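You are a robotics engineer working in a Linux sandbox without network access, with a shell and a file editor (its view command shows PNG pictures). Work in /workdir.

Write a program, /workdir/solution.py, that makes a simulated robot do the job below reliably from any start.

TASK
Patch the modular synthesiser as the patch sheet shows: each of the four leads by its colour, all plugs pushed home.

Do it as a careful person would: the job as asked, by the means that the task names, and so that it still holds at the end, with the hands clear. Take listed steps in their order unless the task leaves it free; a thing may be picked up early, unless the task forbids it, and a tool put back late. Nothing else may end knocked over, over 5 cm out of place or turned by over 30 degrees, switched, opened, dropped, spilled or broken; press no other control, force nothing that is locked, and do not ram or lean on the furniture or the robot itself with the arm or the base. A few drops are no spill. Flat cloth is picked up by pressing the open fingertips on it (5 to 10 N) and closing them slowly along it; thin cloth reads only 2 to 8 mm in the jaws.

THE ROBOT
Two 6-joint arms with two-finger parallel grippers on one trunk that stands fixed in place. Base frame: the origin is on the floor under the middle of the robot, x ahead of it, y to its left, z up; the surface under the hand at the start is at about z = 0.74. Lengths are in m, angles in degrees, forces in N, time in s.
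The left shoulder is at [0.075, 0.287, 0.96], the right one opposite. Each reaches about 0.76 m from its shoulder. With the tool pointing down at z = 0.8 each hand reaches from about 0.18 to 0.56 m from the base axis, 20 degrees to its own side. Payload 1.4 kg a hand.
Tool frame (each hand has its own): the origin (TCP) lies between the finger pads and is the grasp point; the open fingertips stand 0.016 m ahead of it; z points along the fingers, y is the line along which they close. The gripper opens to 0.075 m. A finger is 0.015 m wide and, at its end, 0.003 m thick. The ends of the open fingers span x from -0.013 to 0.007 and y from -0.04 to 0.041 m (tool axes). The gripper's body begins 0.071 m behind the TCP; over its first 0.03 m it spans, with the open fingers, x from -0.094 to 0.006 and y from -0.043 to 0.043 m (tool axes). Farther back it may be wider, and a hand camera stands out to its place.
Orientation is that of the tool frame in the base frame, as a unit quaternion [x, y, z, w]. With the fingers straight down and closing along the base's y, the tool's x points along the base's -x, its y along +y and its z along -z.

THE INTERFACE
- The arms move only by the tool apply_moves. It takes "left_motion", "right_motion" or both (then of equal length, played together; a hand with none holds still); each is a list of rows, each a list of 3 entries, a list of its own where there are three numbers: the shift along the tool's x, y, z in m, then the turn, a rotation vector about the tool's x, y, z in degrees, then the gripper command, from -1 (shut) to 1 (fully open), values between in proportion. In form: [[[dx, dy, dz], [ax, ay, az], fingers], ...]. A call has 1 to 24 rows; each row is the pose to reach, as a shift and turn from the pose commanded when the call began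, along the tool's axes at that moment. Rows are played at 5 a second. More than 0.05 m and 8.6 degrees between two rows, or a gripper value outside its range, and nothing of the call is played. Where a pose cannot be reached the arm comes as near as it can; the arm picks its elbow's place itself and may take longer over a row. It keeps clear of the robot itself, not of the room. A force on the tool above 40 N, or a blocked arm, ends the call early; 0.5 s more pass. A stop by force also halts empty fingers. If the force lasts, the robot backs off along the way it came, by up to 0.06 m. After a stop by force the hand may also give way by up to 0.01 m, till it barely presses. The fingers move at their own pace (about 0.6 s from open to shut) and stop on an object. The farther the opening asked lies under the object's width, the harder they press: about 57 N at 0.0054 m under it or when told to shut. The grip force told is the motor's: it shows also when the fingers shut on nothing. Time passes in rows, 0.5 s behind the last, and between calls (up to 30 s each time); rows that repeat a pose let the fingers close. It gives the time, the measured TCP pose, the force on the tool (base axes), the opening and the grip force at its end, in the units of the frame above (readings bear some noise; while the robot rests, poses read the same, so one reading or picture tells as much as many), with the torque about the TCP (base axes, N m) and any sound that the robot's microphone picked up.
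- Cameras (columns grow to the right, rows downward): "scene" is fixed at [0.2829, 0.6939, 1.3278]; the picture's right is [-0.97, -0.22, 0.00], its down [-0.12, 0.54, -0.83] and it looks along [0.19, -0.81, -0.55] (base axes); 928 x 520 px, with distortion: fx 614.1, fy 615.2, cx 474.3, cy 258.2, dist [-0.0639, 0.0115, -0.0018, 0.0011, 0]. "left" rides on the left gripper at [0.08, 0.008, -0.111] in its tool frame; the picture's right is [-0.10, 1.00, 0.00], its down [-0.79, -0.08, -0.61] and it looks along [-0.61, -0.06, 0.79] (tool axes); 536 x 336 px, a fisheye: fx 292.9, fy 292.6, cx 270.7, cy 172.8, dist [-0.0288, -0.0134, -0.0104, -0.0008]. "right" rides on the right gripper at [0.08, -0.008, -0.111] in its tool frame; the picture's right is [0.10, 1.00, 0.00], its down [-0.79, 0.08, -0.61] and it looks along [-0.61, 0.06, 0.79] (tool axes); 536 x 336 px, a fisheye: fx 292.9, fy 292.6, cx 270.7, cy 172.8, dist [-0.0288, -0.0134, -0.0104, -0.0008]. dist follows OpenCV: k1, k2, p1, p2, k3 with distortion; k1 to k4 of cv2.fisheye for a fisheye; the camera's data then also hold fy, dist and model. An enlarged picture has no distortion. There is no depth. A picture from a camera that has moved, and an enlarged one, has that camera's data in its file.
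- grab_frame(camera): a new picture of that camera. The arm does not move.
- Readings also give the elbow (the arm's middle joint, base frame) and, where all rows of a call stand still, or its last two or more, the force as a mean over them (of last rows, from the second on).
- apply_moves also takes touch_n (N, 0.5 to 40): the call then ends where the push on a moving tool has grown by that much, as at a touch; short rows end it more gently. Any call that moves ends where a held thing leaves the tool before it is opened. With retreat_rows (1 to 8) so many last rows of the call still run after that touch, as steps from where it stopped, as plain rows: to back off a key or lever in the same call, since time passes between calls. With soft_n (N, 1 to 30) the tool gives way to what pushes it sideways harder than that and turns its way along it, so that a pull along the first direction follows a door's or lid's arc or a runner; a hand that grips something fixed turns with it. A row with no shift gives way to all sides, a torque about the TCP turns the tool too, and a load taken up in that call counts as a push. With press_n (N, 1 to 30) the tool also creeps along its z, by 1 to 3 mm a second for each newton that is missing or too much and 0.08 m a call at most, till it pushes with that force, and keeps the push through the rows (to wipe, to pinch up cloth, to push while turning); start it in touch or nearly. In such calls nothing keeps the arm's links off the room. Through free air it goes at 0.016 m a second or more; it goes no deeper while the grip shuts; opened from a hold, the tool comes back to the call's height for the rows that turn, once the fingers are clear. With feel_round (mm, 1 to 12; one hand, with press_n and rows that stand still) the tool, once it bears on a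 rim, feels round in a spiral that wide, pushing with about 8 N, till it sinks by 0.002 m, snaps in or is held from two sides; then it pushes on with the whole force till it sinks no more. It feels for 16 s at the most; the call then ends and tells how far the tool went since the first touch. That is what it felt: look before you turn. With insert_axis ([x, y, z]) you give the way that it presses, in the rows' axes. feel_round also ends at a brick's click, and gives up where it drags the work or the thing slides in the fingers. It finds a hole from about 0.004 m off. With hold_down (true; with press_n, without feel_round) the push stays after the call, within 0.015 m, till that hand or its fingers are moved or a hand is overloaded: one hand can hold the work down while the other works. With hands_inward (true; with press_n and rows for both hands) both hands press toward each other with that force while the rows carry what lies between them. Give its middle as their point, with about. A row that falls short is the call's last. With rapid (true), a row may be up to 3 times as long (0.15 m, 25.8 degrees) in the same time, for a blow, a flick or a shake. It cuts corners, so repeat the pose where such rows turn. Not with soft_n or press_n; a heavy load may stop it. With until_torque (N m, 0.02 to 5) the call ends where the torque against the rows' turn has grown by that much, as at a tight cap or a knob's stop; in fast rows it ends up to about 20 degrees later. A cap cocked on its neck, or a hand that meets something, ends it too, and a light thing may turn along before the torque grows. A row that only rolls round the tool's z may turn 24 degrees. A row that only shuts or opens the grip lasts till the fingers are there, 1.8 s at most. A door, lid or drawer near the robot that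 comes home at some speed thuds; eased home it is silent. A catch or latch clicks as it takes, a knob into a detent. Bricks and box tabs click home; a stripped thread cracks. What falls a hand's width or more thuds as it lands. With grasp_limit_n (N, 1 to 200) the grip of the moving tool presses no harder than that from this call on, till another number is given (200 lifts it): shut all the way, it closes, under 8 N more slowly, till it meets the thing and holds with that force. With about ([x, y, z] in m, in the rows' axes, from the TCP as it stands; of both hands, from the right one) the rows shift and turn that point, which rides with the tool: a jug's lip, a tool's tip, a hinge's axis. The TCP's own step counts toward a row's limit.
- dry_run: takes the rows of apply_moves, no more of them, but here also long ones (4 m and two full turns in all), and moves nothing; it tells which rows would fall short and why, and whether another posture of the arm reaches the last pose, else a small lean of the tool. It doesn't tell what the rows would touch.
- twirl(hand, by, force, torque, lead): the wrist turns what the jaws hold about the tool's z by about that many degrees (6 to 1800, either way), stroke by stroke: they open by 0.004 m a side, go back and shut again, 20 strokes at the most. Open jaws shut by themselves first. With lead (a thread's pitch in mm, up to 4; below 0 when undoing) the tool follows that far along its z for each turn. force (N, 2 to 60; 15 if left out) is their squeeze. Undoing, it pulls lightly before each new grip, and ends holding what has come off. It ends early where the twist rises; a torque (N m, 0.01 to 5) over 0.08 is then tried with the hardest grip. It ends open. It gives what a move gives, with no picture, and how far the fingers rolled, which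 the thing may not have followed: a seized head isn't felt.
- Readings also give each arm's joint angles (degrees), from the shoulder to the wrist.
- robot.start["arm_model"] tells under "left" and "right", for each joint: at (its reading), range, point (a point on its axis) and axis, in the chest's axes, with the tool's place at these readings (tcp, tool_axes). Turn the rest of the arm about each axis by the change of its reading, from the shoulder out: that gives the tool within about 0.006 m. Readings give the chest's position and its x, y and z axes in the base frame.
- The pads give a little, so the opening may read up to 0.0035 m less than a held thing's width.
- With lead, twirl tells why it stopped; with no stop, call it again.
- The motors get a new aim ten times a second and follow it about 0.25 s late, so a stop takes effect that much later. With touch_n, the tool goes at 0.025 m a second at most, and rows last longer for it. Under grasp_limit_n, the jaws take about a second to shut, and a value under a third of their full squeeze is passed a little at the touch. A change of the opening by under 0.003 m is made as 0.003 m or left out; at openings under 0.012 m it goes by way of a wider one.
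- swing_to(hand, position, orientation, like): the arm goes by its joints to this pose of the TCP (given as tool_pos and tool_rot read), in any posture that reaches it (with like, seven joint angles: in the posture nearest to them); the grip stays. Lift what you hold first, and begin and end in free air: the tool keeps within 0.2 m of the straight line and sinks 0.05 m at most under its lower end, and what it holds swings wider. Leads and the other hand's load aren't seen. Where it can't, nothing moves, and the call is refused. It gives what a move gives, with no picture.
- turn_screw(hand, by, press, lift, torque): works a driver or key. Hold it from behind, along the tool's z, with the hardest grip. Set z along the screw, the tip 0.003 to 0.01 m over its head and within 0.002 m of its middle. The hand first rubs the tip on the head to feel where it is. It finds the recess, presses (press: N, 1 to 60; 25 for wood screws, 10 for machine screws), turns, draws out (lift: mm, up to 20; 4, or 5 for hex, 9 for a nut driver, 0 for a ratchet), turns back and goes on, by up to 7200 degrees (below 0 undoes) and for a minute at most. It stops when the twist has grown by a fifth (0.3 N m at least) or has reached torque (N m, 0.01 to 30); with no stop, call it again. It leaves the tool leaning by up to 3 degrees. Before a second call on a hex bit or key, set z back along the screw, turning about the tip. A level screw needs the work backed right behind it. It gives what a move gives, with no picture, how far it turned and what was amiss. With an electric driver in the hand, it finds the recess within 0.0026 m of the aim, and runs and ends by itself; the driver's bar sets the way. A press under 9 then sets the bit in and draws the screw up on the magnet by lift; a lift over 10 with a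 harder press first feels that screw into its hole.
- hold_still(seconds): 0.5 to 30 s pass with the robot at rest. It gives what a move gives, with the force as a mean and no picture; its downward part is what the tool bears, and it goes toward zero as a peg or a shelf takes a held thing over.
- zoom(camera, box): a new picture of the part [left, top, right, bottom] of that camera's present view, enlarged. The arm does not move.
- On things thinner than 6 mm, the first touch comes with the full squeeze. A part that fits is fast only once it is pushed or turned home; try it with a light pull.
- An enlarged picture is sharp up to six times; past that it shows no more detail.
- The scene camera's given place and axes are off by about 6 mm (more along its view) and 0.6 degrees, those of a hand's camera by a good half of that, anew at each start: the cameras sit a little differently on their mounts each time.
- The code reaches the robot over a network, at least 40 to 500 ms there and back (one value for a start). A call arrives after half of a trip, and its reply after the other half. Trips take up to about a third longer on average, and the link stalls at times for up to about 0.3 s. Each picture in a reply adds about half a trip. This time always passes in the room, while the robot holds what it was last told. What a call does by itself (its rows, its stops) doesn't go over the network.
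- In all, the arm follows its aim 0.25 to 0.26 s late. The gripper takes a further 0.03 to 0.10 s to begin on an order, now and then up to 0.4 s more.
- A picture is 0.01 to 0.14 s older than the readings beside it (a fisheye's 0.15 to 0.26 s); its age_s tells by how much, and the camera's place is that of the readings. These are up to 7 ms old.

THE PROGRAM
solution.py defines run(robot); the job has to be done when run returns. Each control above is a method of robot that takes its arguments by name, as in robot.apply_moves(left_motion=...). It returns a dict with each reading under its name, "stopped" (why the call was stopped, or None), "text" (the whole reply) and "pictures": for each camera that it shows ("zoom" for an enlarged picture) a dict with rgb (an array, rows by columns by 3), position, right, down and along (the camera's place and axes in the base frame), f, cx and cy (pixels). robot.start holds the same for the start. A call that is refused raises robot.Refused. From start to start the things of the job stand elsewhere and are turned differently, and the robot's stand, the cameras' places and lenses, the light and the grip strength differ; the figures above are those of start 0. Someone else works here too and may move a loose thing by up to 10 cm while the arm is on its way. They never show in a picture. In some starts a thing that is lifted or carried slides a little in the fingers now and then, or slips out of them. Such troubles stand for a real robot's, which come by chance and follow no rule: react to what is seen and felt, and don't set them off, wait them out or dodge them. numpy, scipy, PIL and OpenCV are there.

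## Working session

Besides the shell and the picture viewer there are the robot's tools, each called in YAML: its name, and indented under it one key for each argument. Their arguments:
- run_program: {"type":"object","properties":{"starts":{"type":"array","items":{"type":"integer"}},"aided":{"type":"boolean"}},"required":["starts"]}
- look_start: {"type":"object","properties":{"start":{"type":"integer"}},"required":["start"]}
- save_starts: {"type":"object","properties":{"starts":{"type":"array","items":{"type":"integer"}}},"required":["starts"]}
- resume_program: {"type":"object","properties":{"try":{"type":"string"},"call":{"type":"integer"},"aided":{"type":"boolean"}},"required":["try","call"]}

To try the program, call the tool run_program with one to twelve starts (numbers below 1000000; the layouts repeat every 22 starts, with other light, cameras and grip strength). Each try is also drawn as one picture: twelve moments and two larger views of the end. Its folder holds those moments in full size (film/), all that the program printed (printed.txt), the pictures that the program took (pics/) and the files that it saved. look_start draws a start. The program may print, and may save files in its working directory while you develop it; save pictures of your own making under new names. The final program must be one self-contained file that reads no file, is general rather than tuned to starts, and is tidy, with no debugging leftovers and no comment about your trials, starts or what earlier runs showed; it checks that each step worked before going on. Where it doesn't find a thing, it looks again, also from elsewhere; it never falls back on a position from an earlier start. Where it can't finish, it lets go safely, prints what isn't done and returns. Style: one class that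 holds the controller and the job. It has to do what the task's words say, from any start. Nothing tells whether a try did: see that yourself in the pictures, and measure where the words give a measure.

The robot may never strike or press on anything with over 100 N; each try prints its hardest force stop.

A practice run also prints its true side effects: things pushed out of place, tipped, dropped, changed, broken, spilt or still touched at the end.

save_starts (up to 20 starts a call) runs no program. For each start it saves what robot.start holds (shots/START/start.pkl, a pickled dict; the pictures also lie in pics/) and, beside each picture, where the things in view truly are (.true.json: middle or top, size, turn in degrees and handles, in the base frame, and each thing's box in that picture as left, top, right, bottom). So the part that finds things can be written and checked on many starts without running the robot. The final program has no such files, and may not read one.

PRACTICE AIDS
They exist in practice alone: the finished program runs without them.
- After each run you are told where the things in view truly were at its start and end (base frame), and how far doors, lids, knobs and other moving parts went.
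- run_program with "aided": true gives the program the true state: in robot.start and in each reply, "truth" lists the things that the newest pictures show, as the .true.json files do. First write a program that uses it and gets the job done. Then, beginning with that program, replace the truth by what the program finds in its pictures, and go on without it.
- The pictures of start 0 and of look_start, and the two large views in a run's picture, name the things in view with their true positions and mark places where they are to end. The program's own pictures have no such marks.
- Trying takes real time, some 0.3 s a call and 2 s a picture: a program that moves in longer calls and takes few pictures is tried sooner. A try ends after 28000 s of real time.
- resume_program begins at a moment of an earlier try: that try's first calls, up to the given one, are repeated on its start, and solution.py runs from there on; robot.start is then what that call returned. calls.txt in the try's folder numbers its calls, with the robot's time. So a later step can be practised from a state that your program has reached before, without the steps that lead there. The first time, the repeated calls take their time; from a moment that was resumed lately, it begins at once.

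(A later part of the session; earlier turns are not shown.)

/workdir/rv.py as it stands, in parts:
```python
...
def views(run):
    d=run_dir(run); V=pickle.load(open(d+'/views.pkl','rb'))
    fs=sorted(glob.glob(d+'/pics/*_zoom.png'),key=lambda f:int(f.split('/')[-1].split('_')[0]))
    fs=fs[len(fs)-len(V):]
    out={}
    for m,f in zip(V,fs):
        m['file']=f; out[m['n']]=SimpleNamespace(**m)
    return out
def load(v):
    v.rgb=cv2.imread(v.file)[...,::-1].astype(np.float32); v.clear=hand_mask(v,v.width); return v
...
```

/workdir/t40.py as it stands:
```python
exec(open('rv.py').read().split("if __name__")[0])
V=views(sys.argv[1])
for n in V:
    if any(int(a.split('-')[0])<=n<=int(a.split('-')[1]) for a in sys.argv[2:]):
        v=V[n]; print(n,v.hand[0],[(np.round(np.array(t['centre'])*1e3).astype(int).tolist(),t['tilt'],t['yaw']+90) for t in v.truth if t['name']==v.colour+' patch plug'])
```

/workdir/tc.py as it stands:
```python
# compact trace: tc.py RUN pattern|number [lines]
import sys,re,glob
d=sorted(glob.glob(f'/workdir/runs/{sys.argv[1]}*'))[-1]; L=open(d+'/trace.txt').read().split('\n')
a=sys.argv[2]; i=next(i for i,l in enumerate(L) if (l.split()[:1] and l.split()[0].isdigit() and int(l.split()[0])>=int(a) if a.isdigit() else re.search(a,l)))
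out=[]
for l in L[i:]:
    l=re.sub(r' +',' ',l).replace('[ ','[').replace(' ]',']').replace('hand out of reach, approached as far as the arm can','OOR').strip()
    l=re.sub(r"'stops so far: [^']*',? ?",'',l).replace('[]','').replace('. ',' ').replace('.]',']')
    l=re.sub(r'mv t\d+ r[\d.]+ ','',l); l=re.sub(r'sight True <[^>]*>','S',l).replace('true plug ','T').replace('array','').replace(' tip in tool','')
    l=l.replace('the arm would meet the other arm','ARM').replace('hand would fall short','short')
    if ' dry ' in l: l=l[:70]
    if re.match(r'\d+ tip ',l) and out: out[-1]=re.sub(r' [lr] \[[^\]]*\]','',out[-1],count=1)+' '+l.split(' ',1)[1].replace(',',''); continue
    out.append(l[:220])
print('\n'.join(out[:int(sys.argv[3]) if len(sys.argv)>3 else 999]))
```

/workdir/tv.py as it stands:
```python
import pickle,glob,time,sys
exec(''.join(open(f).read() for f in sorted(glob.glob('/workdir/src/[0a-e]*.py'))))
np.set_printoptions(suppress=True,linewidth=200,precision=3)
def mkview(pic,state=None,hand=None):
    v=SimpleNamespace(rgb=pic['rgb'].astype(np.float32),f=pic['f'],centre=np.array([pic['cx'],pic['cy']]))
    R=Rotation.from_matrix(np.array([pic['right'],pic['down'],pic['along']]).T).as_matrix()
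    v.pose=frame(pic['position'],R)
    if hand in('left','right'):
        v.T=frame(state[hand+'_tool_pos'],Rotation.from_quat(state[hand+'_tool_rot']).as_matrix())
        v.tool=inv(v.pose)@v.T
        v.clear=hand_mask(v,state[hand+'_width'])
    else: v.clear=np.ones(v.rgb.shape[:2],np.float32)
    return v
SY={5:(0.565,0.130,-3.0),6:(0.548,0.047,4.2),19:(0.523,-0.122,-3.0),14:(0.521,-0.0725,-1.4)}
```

View /workdir/view/m.png

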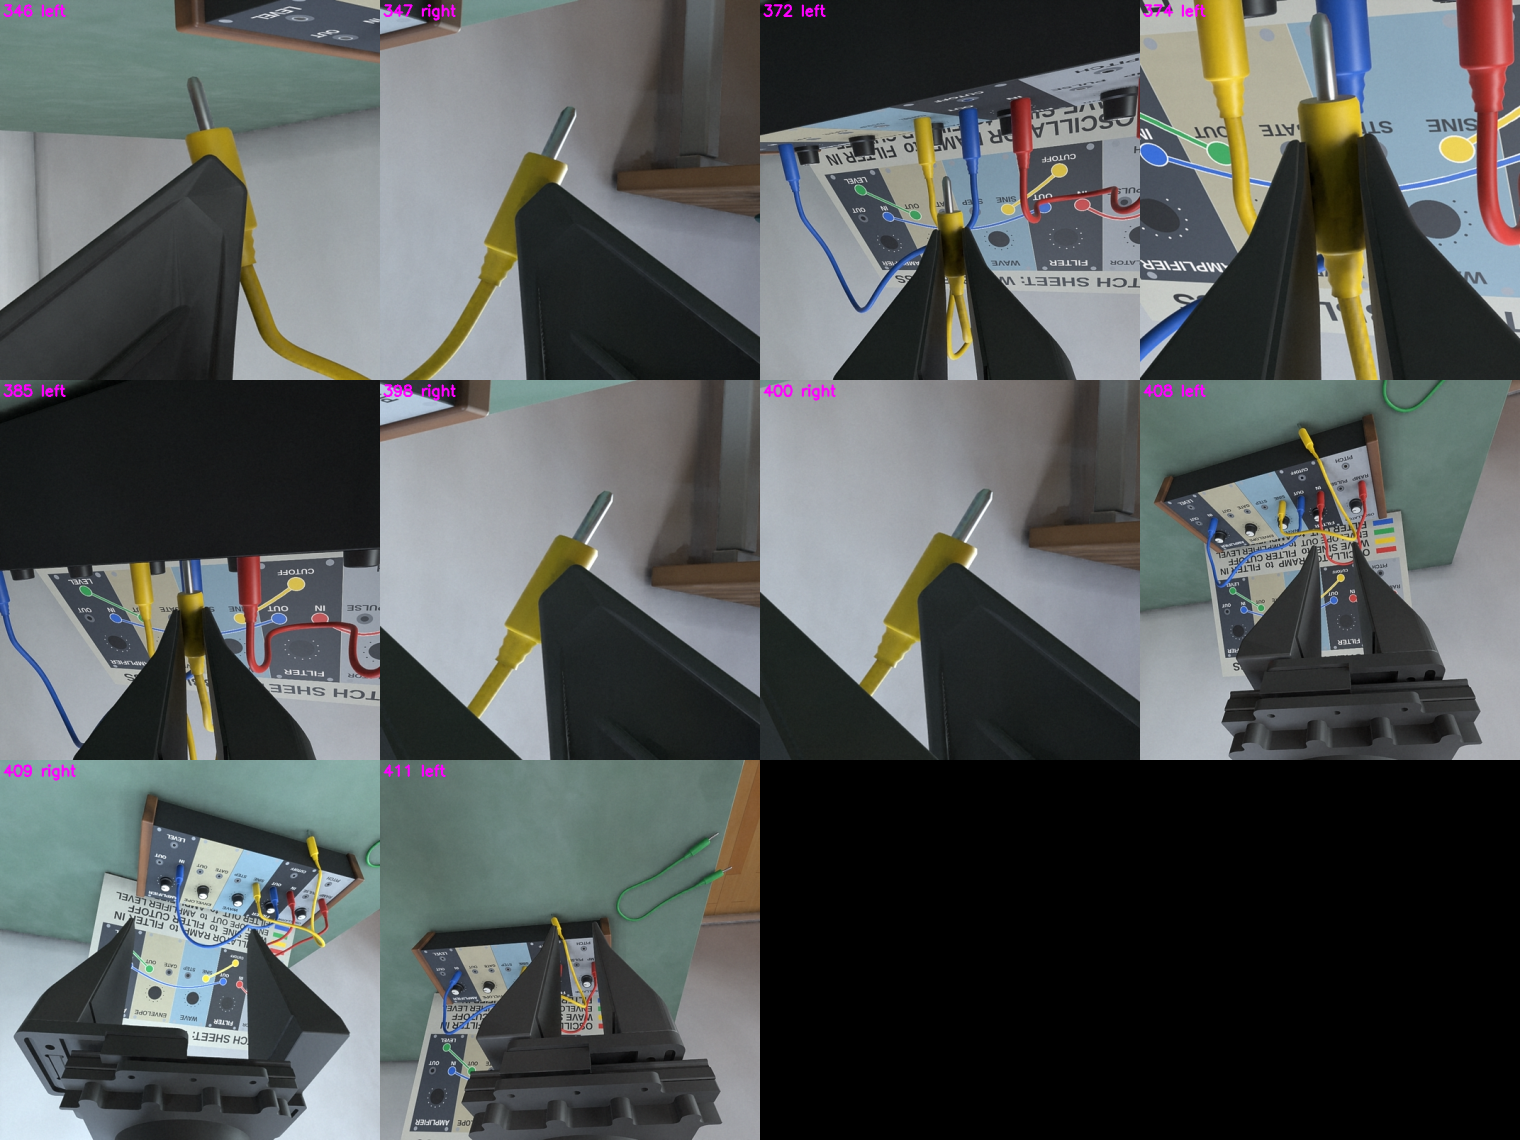

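```bash
cd /workdir && cat > t45.py <<'E'
# holds: how got, own-camera estimate, gauge
import sys,re,glob
for d in sorted(glob.glob(f'/workdir/runs/{sys.argv[1]}*')):
    out=[]; pend={}; way=''
    for l in open(d+'/trace.txt'):
        w=l.split()
        if len(w)<2: continue
        g=lambda l:[float(x) for x in re.findall(r'-?\d+\.?\d*',l.split('grip')[1])]
        if w[1]=='way': way=re.sub(r'\s+',',',re.search(r'\[ *(.*?)\]',l).group(1))
        if '> shut_on ' in l: hand=w[3]
        if w[1]=='inspect': ins=g(l); ok=w[2]
        if '< close_in True' in l: pend[hand]=(way,ins,ok)
        if '< close_in False' in l: out.append('FAIL@%s(%s)'%(w[0],way))
        if '< pick True' in l: pend[hand]=('table',ins,ok)
        if '> gauge' in l: order=None
        if w[1]=='lean':
            G=g(l)
            import pickle
            if 'V' not in globals() or VD!=d: V={v['n']:v for v in pickle.load(open(d+'/views.pkl','rb'))}; VD=d
            h={'left':'right','right':'left'}[V[int(w[0])]['hand']]
            if h in pend:
                wy,i,ok=pend.pop(h); out.append('%s%s(%s) a%.0f d%.1f%s>%.1f l%.0f>%.0f%s'%(h[0],w[0],wy,G[0],-i[2],'' if ok=='True' else '?',-G[2],i[3],G[3],'' if w[2]=='True' else ' BAD'))
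    print(d.split('/')[-1],' | '.join(out))
E
python t45.py 032
```

```text
032_start128 r103(40,27) a11 d2.4>4.0 l27>26 | l104(-110,27) a12 d3.7>4.5 l27>27 | l244(-80,21) a12 d4.0>3.6 l21>20 | r245(70,27) a10 d4.5>5.8 l27>28 | r346(table) a11 d0.9>1.6 l28>28 | l347(-40,21) a11 d1.8>-1.7 l21>19 | r588(40,27) a11 d3.1>4.5 l27>25 | l589(-100,21) a11 d2.3>3.5 l21>20
032_start129 l87(-20,27) a9 d0.7>1.3 l27>26 | r88(100,21) a12 d3.7>5.0 l21>18 | r191(table) a11 d0.6>1.3 l29>28 | l192(-110,21) a12 d3.3>3.1 l21>18 | r305(table) a12 d0.3>1.7 l32>26 | l306(-40,21) a13 d4.5>3.3 l21>16 | l420(table) a13 d2.7>-0.0 l29>28 | r421(40,21) a12 d3.3>4.5 l21>18
032_start133 r103(40,27) a14 d2.5>5.5 l26>24 | l104(-100,27) a12 d1.7>3.3 l27>27 | l228(-70,21) a13 d4.5>4.2 l21>18 | r229(80,27) a11 d4.1>5.3 l27>30 | r335(table) a10 d0.7>1.4 l29>28 | l336(-40,21) a12 d2.2>2.8 l21>19 | l426(table) a11 d0.7>1.3 l28>29 | r427(40,21) a13 d4.0>6.0 l21>15 BAD | r456(50,27) a11 d5.3>6.5 l27>25
032_start136 r213(70,27) a9 d2.4>4.1 l27>27 | l214(-40,27) a10 d2.6>3.5 l27>25 | l400(-50,21) a11 d2.9>0.9 l21>21 | r401(70,27) a9 d2.5>3.1 l27>30 | l543(-40,27) a13 d4.2>4.4 l27>26 | r544(100,27) a12 d4.3>6.8 l27>26 | l636(table) a12 d0.8>1.4 l29>29 | r637(40,27) a10 d4.3>5.9 l27>28
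032_start139 l63(table) a10 d0.9>1.3 l28>30 | r64(40,21) a12 d5.4>6.7 l21>20 | l423(-110,27) a10 d4.6>6.0 l27>27 | r424(70,27) a12 d3.3>4.4 l27>28 | l624(-60,21) a11 d2.0>3.3 l21>17 | r625(70,27) a12 d2.9>3.3 l28>30 | r759(40,21) a12 d3.3>4.4 l21>23 | l760(-70,27) a10 d1.7>3.2 l27>27
032_start145 r304(40,21) a12 d5.3>7.0 l21>22 | l305(-90,21) a13 d3.3>3.4 l21>19 | l442(-70,21) a12 d3.8>4.7 l21>19 | r443(70,27) a12 d5.4>5.5 l27>30 | l599(-50,21) a7 d1.3>2.5 l22>21 | r600(80,27) a13 d2.4>4.6 l27>26 | r805(60,21) a11 d2.5>4.8 l21>18 | l806(-80,27) a10 d5.0>4.8 l27>33
```

```bash
cd /workdir && c() { python tc.py $1 $2 $3 | sed 's/; the commanded pose.*//' | cut -c1-150; echo; }; c 032_start145 112 135 | grep -v "^[0-9]* [0-9]* [lr] \[.*g[0-9]* *$" | grep -v "< locate\|> locate" | head -48; python t40.py 032_start145 122-197 | awk 'NR%3==0'; python rv.py 032_start145 4 380 122-150
```

```text
114 > catch left
118 hanging <[417.3 2.2 912] h6> lean [21.4 2.3] err [2.1 -37.4 1.3] true tilt 29
121 hanging <[427.8 11.5 903] h-6> lean [15.7 -1.6] err [11.5 -28.8 -7.4] true tilt 29
124 hanging <[416.4 34.5 910.7] h-33> lean [20.7 -13.3] err [1 -7.9 -0.3] true tilt 29
130 hanging <[427 1.3 908.4] h1> lean [12.4 0.2] err [-0.9 -26.6 -0.9] true tilt 30
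133 hanging <[434.3 8.2 905.5] h-45> lean [3.6 -3.6] err [4.9 -20.5 -3.5] true tilt 30
136 hanging <[428.7 23.2 909.9] h-61> lean [10.9 -20] err [0.6 -8.3 0.1] true tilt 30
142 hanging <[414.3 3.1 914.8] h5> lean [21.1 2] err [2 -35.6 1.1] true tilt 28
145 hanging <[425.2 12.7 906.6] h-9> lean [14.2 -2.2] err [11.7 -26.7 -6.8] true tilt 28
148 hanging <[412.8 33.7 914] h-33> lean [21.4 -14.1] err [0.5 -7.8 -0.1] true tilt 28
155 hanging <[424.9 0.6 908.1] h-173> lean [-25.6 -3.3] err [-4.6 -6 -2] true tilt 34
158 hanging <[426 -1.9 909.7] h-177> lean [-19.9 -1] err [-2.5 -8.1 0.1] true tilt 34
161 hanging <[436.9 -13.1 907.6] h158> lean [-22.5 9.1] err [8 -17.5 -2.3] true tilt 34
167 hanging <[420.6 1.1 909.9] h-177> lean [-31.7 -1.8] err [-0.9 -28.3 -0.8] true tilt 34
170 hanging <[426.5 11.6 906.9] h-175> lean [-32.9 -2.7] err [4.7 -17.8 -3.9] true tilt 34
173 hanging <[422.8 22 910] h-165> lean [-31 -8.3] err [1.4 -8.5 -0.7] true tilt 34
180 hanging None
183 hanging None
186 hanging None
189 hanging <[435.8 34.1 907.2] h-111> lean [-1.4 -3.7] err [4.6 -8.6 -0.8] true tilt 29
192 hanging <[429.1 30.4 905.4] h-3> lean [15.2 -0.8] err [0.8 -11.8 -2.9] true tilt 29
195 hanging <[423.7 38.9 907.7] h-40> lean [20.8 -17.7] err [-3.6 -6.1 -1.5] true tilt 29
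197 ! catch RuntimeError('the left hand did not catch the hanging plug')
197 ! regrasp RuntimeError('the left hand did not catch the hanging plug')
197 ! take_lead RuntimeError('the left hand did not catch the hanging plug')
197 > back_off
199 > lay_down
203 > take_lead 2
203 > lift_lead 2
203 > find_panel
206 < find_panel [[_,<[-54.9 -96.8 393.4] h63>],[_,<[110.9 -90.1 390.1] h123>]]
206 > pick_up 2 left
206 > survey
209 < survey [[<[352.4 21.2 745.2] h79>,<[328.7 57.7 745.1] h55>],[_,_]]
211 > pick left <[352.4 21.2 745.2] h79> carrying_grasp
214 plug_near <[350.5 19.2 744.4] h74> err [-3.7 -5.3 -5.3] -170 tilt -3.8 true -15
217 plug_near <[350.7 20.1 747.7] h75> err [-3.6 -4.3 -1.5] -169 tilt -1.0 true -15
220 > shut_on left <[350.7 20.1 746.3] h75>
222 inspect True grip [10.9 0.2 -6] axis -0.8 -0.4
222 < shut_on True
222 < pick True
222 < pick_up left
223 > unhook left
223 > pinch_case right
225 S
235 > draw left [<[300 296.5 790] h160>,<[300 296.5 970] h160>]
237 < draw True
238 > leave_case right
133 l [([370, 74, 1112], 93, -68.0), ([430, 28, 919], 30, 134.0)]
145 l [([340, 57, 1117], 94, -43.0), ([416, 39, 923], 28, 157.0)]
158 l [([430, -53, 1116], 95, -66.0), ([425, 6, 919], 34, -29.0)]
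170 l [([464, -6, 1115], 95, -16.0), ([416, 29, 919], 34, 20.0)]
183 l [([369, 73, 1112], 93, -68.0), ([432, 43, 919], 29, 148.0)]
192 l [([369, 73, 1112], 93, -68.0), ([431, 42, 918], 29, 148.0)]
[124, 130, 133, 136, 142, 145, 148]
```

View /workdir/view/m.png

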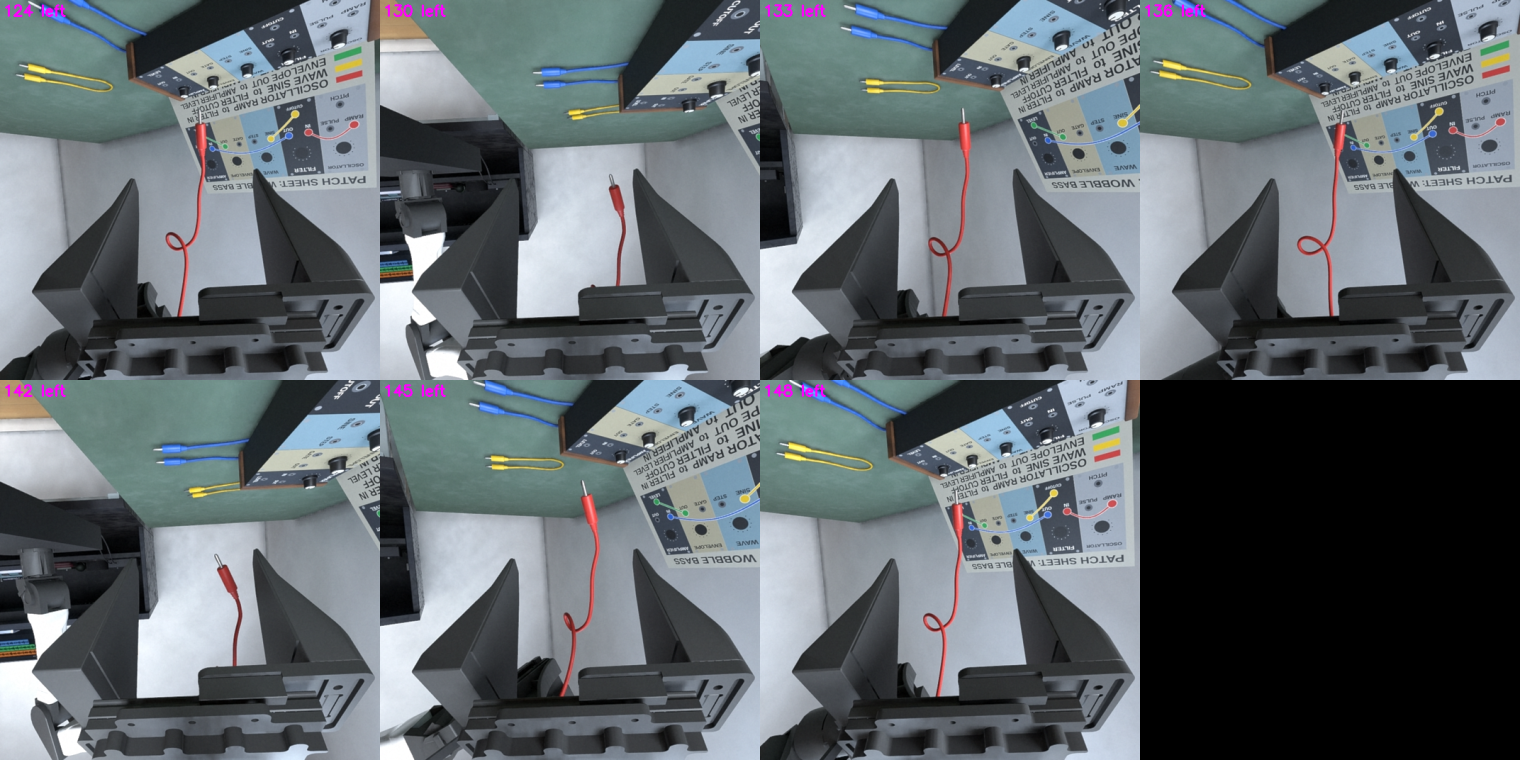

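```bash
cd /workdir && ls && wc -l src/*.py && cat src/0_head.py src/a_geom.py src/b_panel.py
```

```text
__pycache__
bench.py
bench2.py
bench3.py
build.sh
cal.pkl
dev.py
devlog.py
devlog_table.py
e1.py
e2.py
e3.py
ed.py
kin.py
last.py
lay.py
mont.py
ms.py
pics
rect.py
runs
rv.py
shots
sm.py
solution.py
src
src_table
src_v31
start0
t1.py
t10.py
t11.py
t12.py
t13.py
t14.py
t15.py
t16.py
t17.py
t18.py
t19.py
t2.py
t20.py
t21.py
t22.py
t23.py
t24.py
t25.py
t26.py
t27.py
t28.py
t29.py
t3.py
t30.py
t31.py
t32.py
t33.py
t34.py
t35.py
t36.py
t37.py
t38.py
t39.py
t4.py
t40.py
t41.py
t42.py
t43.py
t44.py
t45.py
t5.py
t6.py
t7.py
t8.py
t8b.py
t9.py
tc.py
tr.sh
tt.sh
tv.py
view
x1.py
x2.py
x3.py
x4.py
x5.py
   62 src/0_head.py
   60 src/a_geom.py
  222 src/b_panel.py
  275 src/c_plugs.py
  170 src/d_arms.py
  932 src/e_job.py
 1721 total
from itertools import islice, product
from types import SimpleNamespace

import cv2
import numpy as np
from numpy.linalg import inv, norm
from scipy import ndimage
from scipy.optimize import least_squares
from scipy.spatial.transform import Rotation

TABLE_Z = 0.74
PANEL_Z = 0.798
PANEL_DEPTH = 0.13
MODULE_WIDTH = 0.06
KNOB_X = 0.0225
CHEEK_Y = 0.157
FOOT_X, FOOT_Y = 0.05, 0.138
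RING_RADIUS = 0.00525
JACKS = {name: np.array([x, y, 0.0]) for name, x, y in [
    ("OSCILLATOR RAMP", -0.012, 0.135), ("OSCILLATOR PULSE", -0.012, 0.105), ("OSCILLATOR PITCH", -0.045, 0.12),
    ("FILTER IN", -0.012, 0.075), ("FILTER OUT", -0.012, 0.045), ("FILTER CUTOFF", -0.045, 0.06),
    ("WAVE SINE", -0.012, 0.015), ("WAVE STEP", -0.012, -0.015),
    ("ENVELOPE GATE", -0.012, -0.045), ("ENVELOPE OUT", -0.012, -0.075),
    ("AMPLIFIER IN", -0.012, -0.105), ("AMPLIFIER OUT", -0.012, -0.135), ("AMPLIFIER LEVEL", -0.045, -0.12)]}
MODULE_COLOURS = np.array([[180, 191, 203], [70, 73, 82], [143, 184, 206], [197, 197, 168], [74, 85, 100]], float)
RING_COLOUR = np.array([122, 134, 146.])
SCREW_COLOUR = np.array([178, 187, 198.])
CASE_COLOUR = np.array([30, 33, 35.])
CHEEK_COLOUR = np.array([150, 110, 90.])
PAPER_COLOUR = np.array([210, 213, 205.])



COLOURS = ("red", "blue", "yellow", "green")
PIN_LENGTH = 0.014
BARREL_LENGTH = 0.026
BARREL_RADIUS = 0.0051
# A plug's outline. Sides: distance from the barrel's face, radius, taper. Rims: distance, radius, offset, facing.
PLUG_SIDES = np.array([[along, BARREL_RADIUS, 0] for along in np.linspace(0.002, 0.0245, 16)]
                      + [[0.0006, 0.00485, -0.4], [0.0275, 0.0034, 0], [0.0287, 0.0034, 0], [0.031, 0.003, 0]])
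PLUG_RIMS = np.array([[0, 0.00455, side, -1] for side in np.linspace(0.0021, 0.0039, 6)]
                     + [[0.026, 0.0047, side, 1] for side in (0.0038, 0.004, 0.0042)])

MAP_CORNER, MAP_CELL, MAP_SHAPE = np.array([0.15, -0.5, TABLE_Z + 0.002]), 0.004, (110, 250)

SIDES = {"left": 1, "right": -1}
OTHER = {"left": "right", "right": "left"}
STIFFNESS = np.array([80, 80, 80, 10, 10, 10.])
GREATEST_LAG = 0.195
GREATEST_TWIST = 0.39
FULL_WIDTH = 0.075
PICK_WIDTH = 0.022
CAGE_WIDTH = 0.0135
FINGERTIP = 0.016
GRIP_PLACE, GRIP_DEPTH, GRIP_LEAN = 0.012, 0.003, 27
PICK_PITCH = -30
CATCHING_PLACE = np.array([0.39, 0, 0.86])
BENCH_EDGE, BENCH_TOP = 0.17, 0.87
WIDE_BOX = [100, 0, 436, 336]
FINGER_BOX = [165, 60, 375, 270]
PANEL_BOX = [150, 0, 390, 240]
PLUG_BOX = [210, 90, 330, 210]
# ---------------------------------------------------------------- geometry

def frame(position=(0, 0, 0), rotation=np.eye(3)):
    """The 4 x 4 pose of a position and a rotation matrix."""
    pose = np.eye(4)
    pose[:3, :3], pose[:3, 3] = rotation, position
    return pose


def turn(vector):
    """The rotation matrix of a rotation vector in radians."""
    return cv2.Rodrigues(np.array(vector, float))[0]


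def turn_vector(rotation):
    return Rotation.from_matrix(rotation).as_rotvec()


def flat_frame(position, heading):
    """A level frame whose x axis has this heading in degrees."""
    return frame(position, turn([0, 0, np.radians(heading)]))


def heading_of(pose):
    return np.degrees(np.arctan2(pose[1, 0], pose[0, 0]))


def shifted(pose, shift):
    return frame(pose[:3, 3] + shift, pose[:3, :3])


def nudged(pose, step, centre):
    """The pose shifted by step[:3] and turned by step[3:] about a centre, in its parent's axes."""
    rotation = turn(step[3:])
    return frame(centre + rotation @ (pose[:3, 3] - centre) + step[:3], rotation @ pose[:3, :3])


def offset(pose, other, centre):
    """The step that nudges the other pose onto this one."""
    change = pose @ inv(other)
    return np.r_[placed(change, centre) - centre, turn_vector(change[:3, :3])]


def placed(pose, points):
    return np.asarray(points) @ pose[:3, :3].T + pose[:3, 3]


def unit(vectors):
    return vectors / (norm(vectors, axis=-1, keepdims=True) + 1e-12)


def grid(*axes):
    return np.stack(np.meshgrid(*axes, indexing="ij"), -1).reshape(-1, len(axes))




def levelled(panel):
    """A measured pose of the panel, set level at its known height."""
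    return flat_frame([*panel[:2, 3], PANEL_Z], heading_of(panel))
# ---------------------------------------------------------------- pictures

def camera_pose(picture):
    axes = np.transpose([picture["right"], picture["down"], picture["along"]])
    return frame(picture["position"], Rotation.from_matrix(axes).as_matrix())


def project(view, points):
    """The pixels of points given in the camera's frame."""
    return points[..., :2] / np.maximum(points[..., 2:], 1e-3) * view.f + view.centre


def sample(image, pixels):
    """The image at an array of pixels, and which of them lie inside it."""
    flat = pixels.reshape(-1, 2).T[::-1]
    layers = [ndimage.map_coordinates(layer, flat, order=1, cval=np.nan) for layer in np.atleast_3d(image).transpose(2, 0, 1)]
    values = np.stack(layers, -1).reshape(*pixels.shape[:-1], len(layers))
    return np.nan_to_num(values), ~np.isnan(values[..., 0])


def opponents(rgb, colour_gain):
    """Brightness and two colour differences of an array of colours."""
    red, green, blue = np.moveaxis(np.asarray(rgb, np.float32), -1, 0)
    return np.stack([(red + green + blue) / 3, colour_gain * (red - blue), colour_gain * (green - (red + blue) / 2)], -1)


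def fit_outline(view, pose, outline, find_edges, reaches, spread):
    """Move a pose in the camera's frame till its outline lies on the picture's edges.

    outline(pose) gives points and outward directions in the camera's frame, find_edges gives each point's
    distance to its edge in pixels (nan where there is none), and spread is how far the first pose may be off
    along and about its own axes. Returns the pose and which points found their edge.
    """
    first = pose
    axes = np.kron(np.eye(2), first[:3, :3])
    prior = np.diag(1 / np.asarray(spread)) @ axes.T
    for reach in reaches:
        points, outward = outline(pose)
        pixels = project(view, points)
        along = project(view, points + 1e-5 * np.cross(outward[0], outward[1])) - pixels
        normals = unit(along[:, ::-1] * [1, -1])
        normals *= np.sign(np.sum(normals * (project(view, points + 1e-5 * outward[0]) - pixels), 1, keepdims=True))
        gaps = find_edges(pixels, normals, reach)
        seen = ~np.isnan(gaps)
        if seen.sum() < 12:
            return pose, np.zeros(len(gaps), bool)
        targets = (pixels + normals * np.nan_to_num(gaps)[:, None])[seen]

        def misses(trial):
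            return np.sum((project(view, outline(trial)[0][seen]) - targets) * normals[seen], 1)

        for scale in np.geomspace(reach / 2, max(reach / 8, reaches[-1] / 4), 4):
            centre = first[:3, 3]
            miss = misses(pose)
            slopes = np.stack([misses(nudged(pose, step, centre)) - miss for step in 1e-6 * np.eye(6)], 1) / 1e-6
            weights = 1 / (1 + (miss / scale) ** 2) / (3 * scale)
            rows = np.vstack([slopes * weights[:, None], prior])
            wanted = -np.r_[miss * weights, prior @ offset(pose, first, centre)]
            pose = nudged(pose, np.linalg.lstsq(rows, wanted, rcond=None)[0], centre)
    seen[seen] = np.abs(misses(pose)) < reaches[-1] / 2
    return pose, seen


def step_edges(view, pixels, normals, reach, steps, least):
    """How far along each normal the picture shows the expected colour step; nan where it shows none."""
    half = int(np.ceil(reach))
    span = np.arange(-half - 2, half + 3.0)
    side = normals[:, ::-1] * [1, -1]
    lines = pixels[:, None] + span[:, None] * normals[:, None]
    profile, inside = sample(view.rgb, np.stack([lines + k * side[:, None] for k in (-1, 0, 1)]))
    profile = opponents(profile.mean(0), 2)
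    change = profile[:, 2:] - profile[:, :-2]
    expected = opponents(steps, 2)
    size = norm(expected, axis=1)
    response = np.sum(change * unit(expected)[:, None], 2)
    likeness = response / (norm(change, axis=2) + 1e-6)
    rating = np.minimum(response / size[:, None], 0.8) * (likeness > 0.8) * (1 - 0.4 * (span[1:-1] / (half + 1)) ** 2)
    peaks = (response[:, 1:-1] >= response[:, :-2]) & (response[:, 1:-1] >= response[:, 2:])
    best = np.argmax(rating[:, 1:-1] * peaks, 1) + 1
    each = np.arange(len(best))
    before, at, after = (response[each, best + k] for k in (-1, 0, 1))
    gaps = span[best + 1] + 0.5 * (after - before) / np.maximum(2 * at - before - after, 1e-6)
    clear = sample(view.clear, pixels)[0][:, 0] > 0.5
    good = inside.all((0, 2)) & clear & peaks[each, best - 1] & (rating[each, best] > least)
    return np.where(good, gaps, np.nan)


# ---------------------------------------------------------------- the panel, and its drawing on the patch sheet

def module_colour(y):
    return MODULE_COLOURS[np.clip(((0.15 - np.asarray(y)) / MODULE_WIDTH).astype(int), 0, 4)]


def panel_edges(solid):
    """Points on the panel's printed edges, the directions across them, and the colour steps that way."""
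    points, across, steps = [], [], []
    for x, y in grid(np.linspace(-0.062, 0.062, 32), [-0.09, -0.03, 0.03, 0.09]):
        points.append([x, y, 0])
        across.append([0, 1, 0])
        steps.append(module_colour(y + 0.01) - module_colour(y - 0.01))
    for y in np.arange(-0.1475, 0.15, 0.005):
        for x in (-PANEL_DEPTH / 2, PANEL_DEPTH / 2):
            if not solid or x < 0 or module_colour(y).mean() < 128:
                points.append([x, y, 0])
                across.append([np.sign(x), 0, 0])
                steps.append((CASE_COLOUR if solid and x < 0 else PAPER_COLOUR) - module_colour(y))
    for side, z in grid([-1, 1], np.linspace(-0.004, -0.034, 16)) if solid else ():
        points.append([-0.0685, side * 0.15, z])
        across.append([0, side, 0])
        steps.append(0.6 * CHEEK_COLOUR - CASE_COLOUR)
    discs = [(place, RING_RADIUS, RING_COLOUR, 20) for place in JACKS.values()]
    discs += [([x, y + side, 0], 0.0025, SCREW_COLOUR, 8) for x, y, side in grid([-0.0612, 0.0612], [0.06, -0.12], [-0.022, 0.022])]
    for place, radius, colour, count in discs:
        for angle in np.arange(count) * 2 * np.pi / count:
            across.append([np.cos(angle), np.sin(angle), 0])
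            points.append(place + radius * np.array(across[-1]))
            steps.append(module_colour(place[1]) - colour)
    return np.array(points), np.array(across, float), np.array(steps, float)


def panel_patches(solid):
    """Points on and around the panel with their colours, for a rough match."""
    ys = (0.06 * np.arange(-2, 3)[:, None] + [-0.023, -0.008, 0.008, 0.023]).ravel()
    top = grid([-0.057, -0.035, -0.003, 0.005, 0.04], ys, [0])
    parts = [(top, module_colour(top[:, 1]))]
    knobs = grid([KNOB_X - 0.004, KNOB_X + 0.004], (0.06 * np.arange(-2, 3)[:, None] + [-0.004, 0.004]).ravel(), [0])
    if solid:
        parts += [(grid([-0.065], ys, [-0.008, -0.04]), CASE_COLOUR),
                  (grid(np.linspace(-0.06, 0.06, 6), [-0.157, 0.157], [0.002]), CHEEK_COLOUR)]
    else:
        parts += [(knobs, CASE_COLOUR), (grid([-0.069, 0.069], ys, [0]), PAPER_COLOUR)]
    return np.vstack([p for p, _ in parts]), np.vstack([np.broadcast_to(c, p.shape) for p, c in parts])


def likeness_to_panel(view, poses, solid):
    """How well the picture's colours match the panel at each of many poses in the camera's frame."""
    points, colours = panel_patches(solid)
    model = opponents(colours, 2.5)
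    image = opponents(cv2.GaussianBlur(view.rgb, (0, 0), 2), 2.5)
    scores = []
    for chunk in np.array_split(poses, len(poses) // 1000 + 1):
        pixels = project(view, points @ chunk[:, :3, :3].transpose(0, 2, 1) + chunk[:, None, :3, 3])
        kept = np.clip(pixels, 0, np.array(image.shape[1::-1]) - 1)
        column, row = np.moveaxis(np.rint(kept).astype(int), -1, 0)
        weight = ((kept == pixels).all(-1) * view.clear[row, column])[..., None]
        count = weight.sum(1, keepdims=True) + 1e-6
        found, wanted = ((values - (values * weight).sum(1, keepdims=True) / count) * weight for values in (image[row, column], model))
        match = (found * wanted).sum((1, 2)) / np.sqrt(((found ** 2).sum((1, 2)) + 1e3) * ((wanted ** 2).sum((1, 2)) + 1e3))
        scores.append(match * np.minimum(count[:, 0, 0] / len(points), 0.7) ** 0.25)
    return np.concatenate(scores)


def scattered(pose, spread, count, random):
    """Poses strewn about one: shifted along its own axes, and turned about the camera."""
    poses = np.tile(pose, (count, 1, 1))
    steps = random.normal(size=(count, 9)) * np.repeat(spread, 3)
    steps[0] = 0
    own, seen = (Rotation.from_rotvec(steps[:, k:k + 3]).as_matrix() for k in (3, 6))
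    poses[:, :3, :3] = seen @ pose[:3, :3] @ own
    poses[:, :3, 3] = (seen @ (pose[:3, 3] + steps[:, :3])[..., None])[..., 0]
    return poses


def fit_panel(view, pose, solid, reaches, spread=(0.02, 0.1)):
    """The panel's exact pose in the camera's frame from a near one, with the number of jack rings that confirm it."""
    points, across, steps = panel_edges(solid)

    faces = np.where(points[:, 2:] < 0, [1, 0, 0], [0, 0, 1])

    def outline(trial):
        return placed(trial, points), (across @ trial[:3, :3].T, faces @ trial[:3, :3].T)

    def find_edges(pixels, normals, reach):
        ring = np.arange(len(points)) >= len(points) - 20 * len(JACKS) - 64
        gaps = step_edges(view, pixels, normals, reach, steps, 0.15)
        return np.where(ring & (reach > 8), np.nan, gaps)

    pose, seen = fit_outline(view, pose, outline, find_edges, reaches, np.repeat(spread, 3))
    rings = seen[-20 * len(JACKS) - 64:-64].reshape(-1, 20).sum(1)
    return pose, int((rings >= 10).sum()), int(seen.sum())


def match_panel(view, guesses, solid, doubt=1.0):
    """The panel's pose in the camera's frame, sought about the likeliest of the guesses; None if it isn't seen."""
    random = np.random.default_rng(0)
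    scores = likeness_to_panel(view, guesses, solid)
    best, best_count = None, 0
    for _ in range(4):
        pose = guesses[np.argmax(scores)]
        scores = np.where(norm(guesses[:, :3, 3] - pose[:3, 3], axis=1) < 0.03, -1, scores)
        for scale in doubt * np.array([1, 1, 0.6, 0.4, 0.25, 0.15]):
            poses = scattered(pose, scale * np.array([0.005, 0.025, 0.03]), 600, random)
            pose = poses[np.argmax(likeness_to_panel(view, poses, solid))]
        pose, rings, count = fit_panel(view, pose, solid, (16, 12, 8, 5, 3, 2))
        if (rings >= 3 or count >= 250) and count > best_count:
            best, best_count = pose, count
        if rings >= 5 or count >= 300:
            break
    return best


def read_sheet(view, drawing):
    """The two jacks that the sheet's drawing marks with each colour; None unless all of them show."""
    places = np.array(list(JACKS.values()))
    dots = places[:, None] + grid(*[[-0.003, 0, 0.003]] * 2, [0])
    colours = sample(view.rgb, project(view, placed(drawing, dots)))[0]
    patch = {colour: [name for name, share in zip(JACKS, (tint_of(colours, colour) > 0.4).mean(1)) if share > 0.7]
             for colour in COLOURS}
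    return patch if all(len(names) == 2 for names in patch.values()) else None


def hand_mask(view, width):
    """1 where a hand camera's picture is not covered by its own gripper."""
    clear = np.ones(view.rgb.shape[:2], np.float32)
    finger = np.array([[0.008, -0.002, 0.018], [-0.014, -0.002, 0.018], [0.008, 0.005, 0.018], [0.008, -0.002, -0.07],
                       [0.008, 0.034, -0.06], [-0.094, -0.002, -0.07], [-0.094, 0.02, -0.07]]) + [0, width / 2, 0]
    for part in (finger, finger * [1, -1, 1], grid([0.012, -0.094], [-0.06, 0.06], [-0.068, -0.12])):
        pixels = project(view, placed(view.tool, part))
        cv2.fillConvexPoly(clear, cv2.convexHull(np.clip(pixels, -9999, 9999).astype(np.int32)), 0)
    return clear
```

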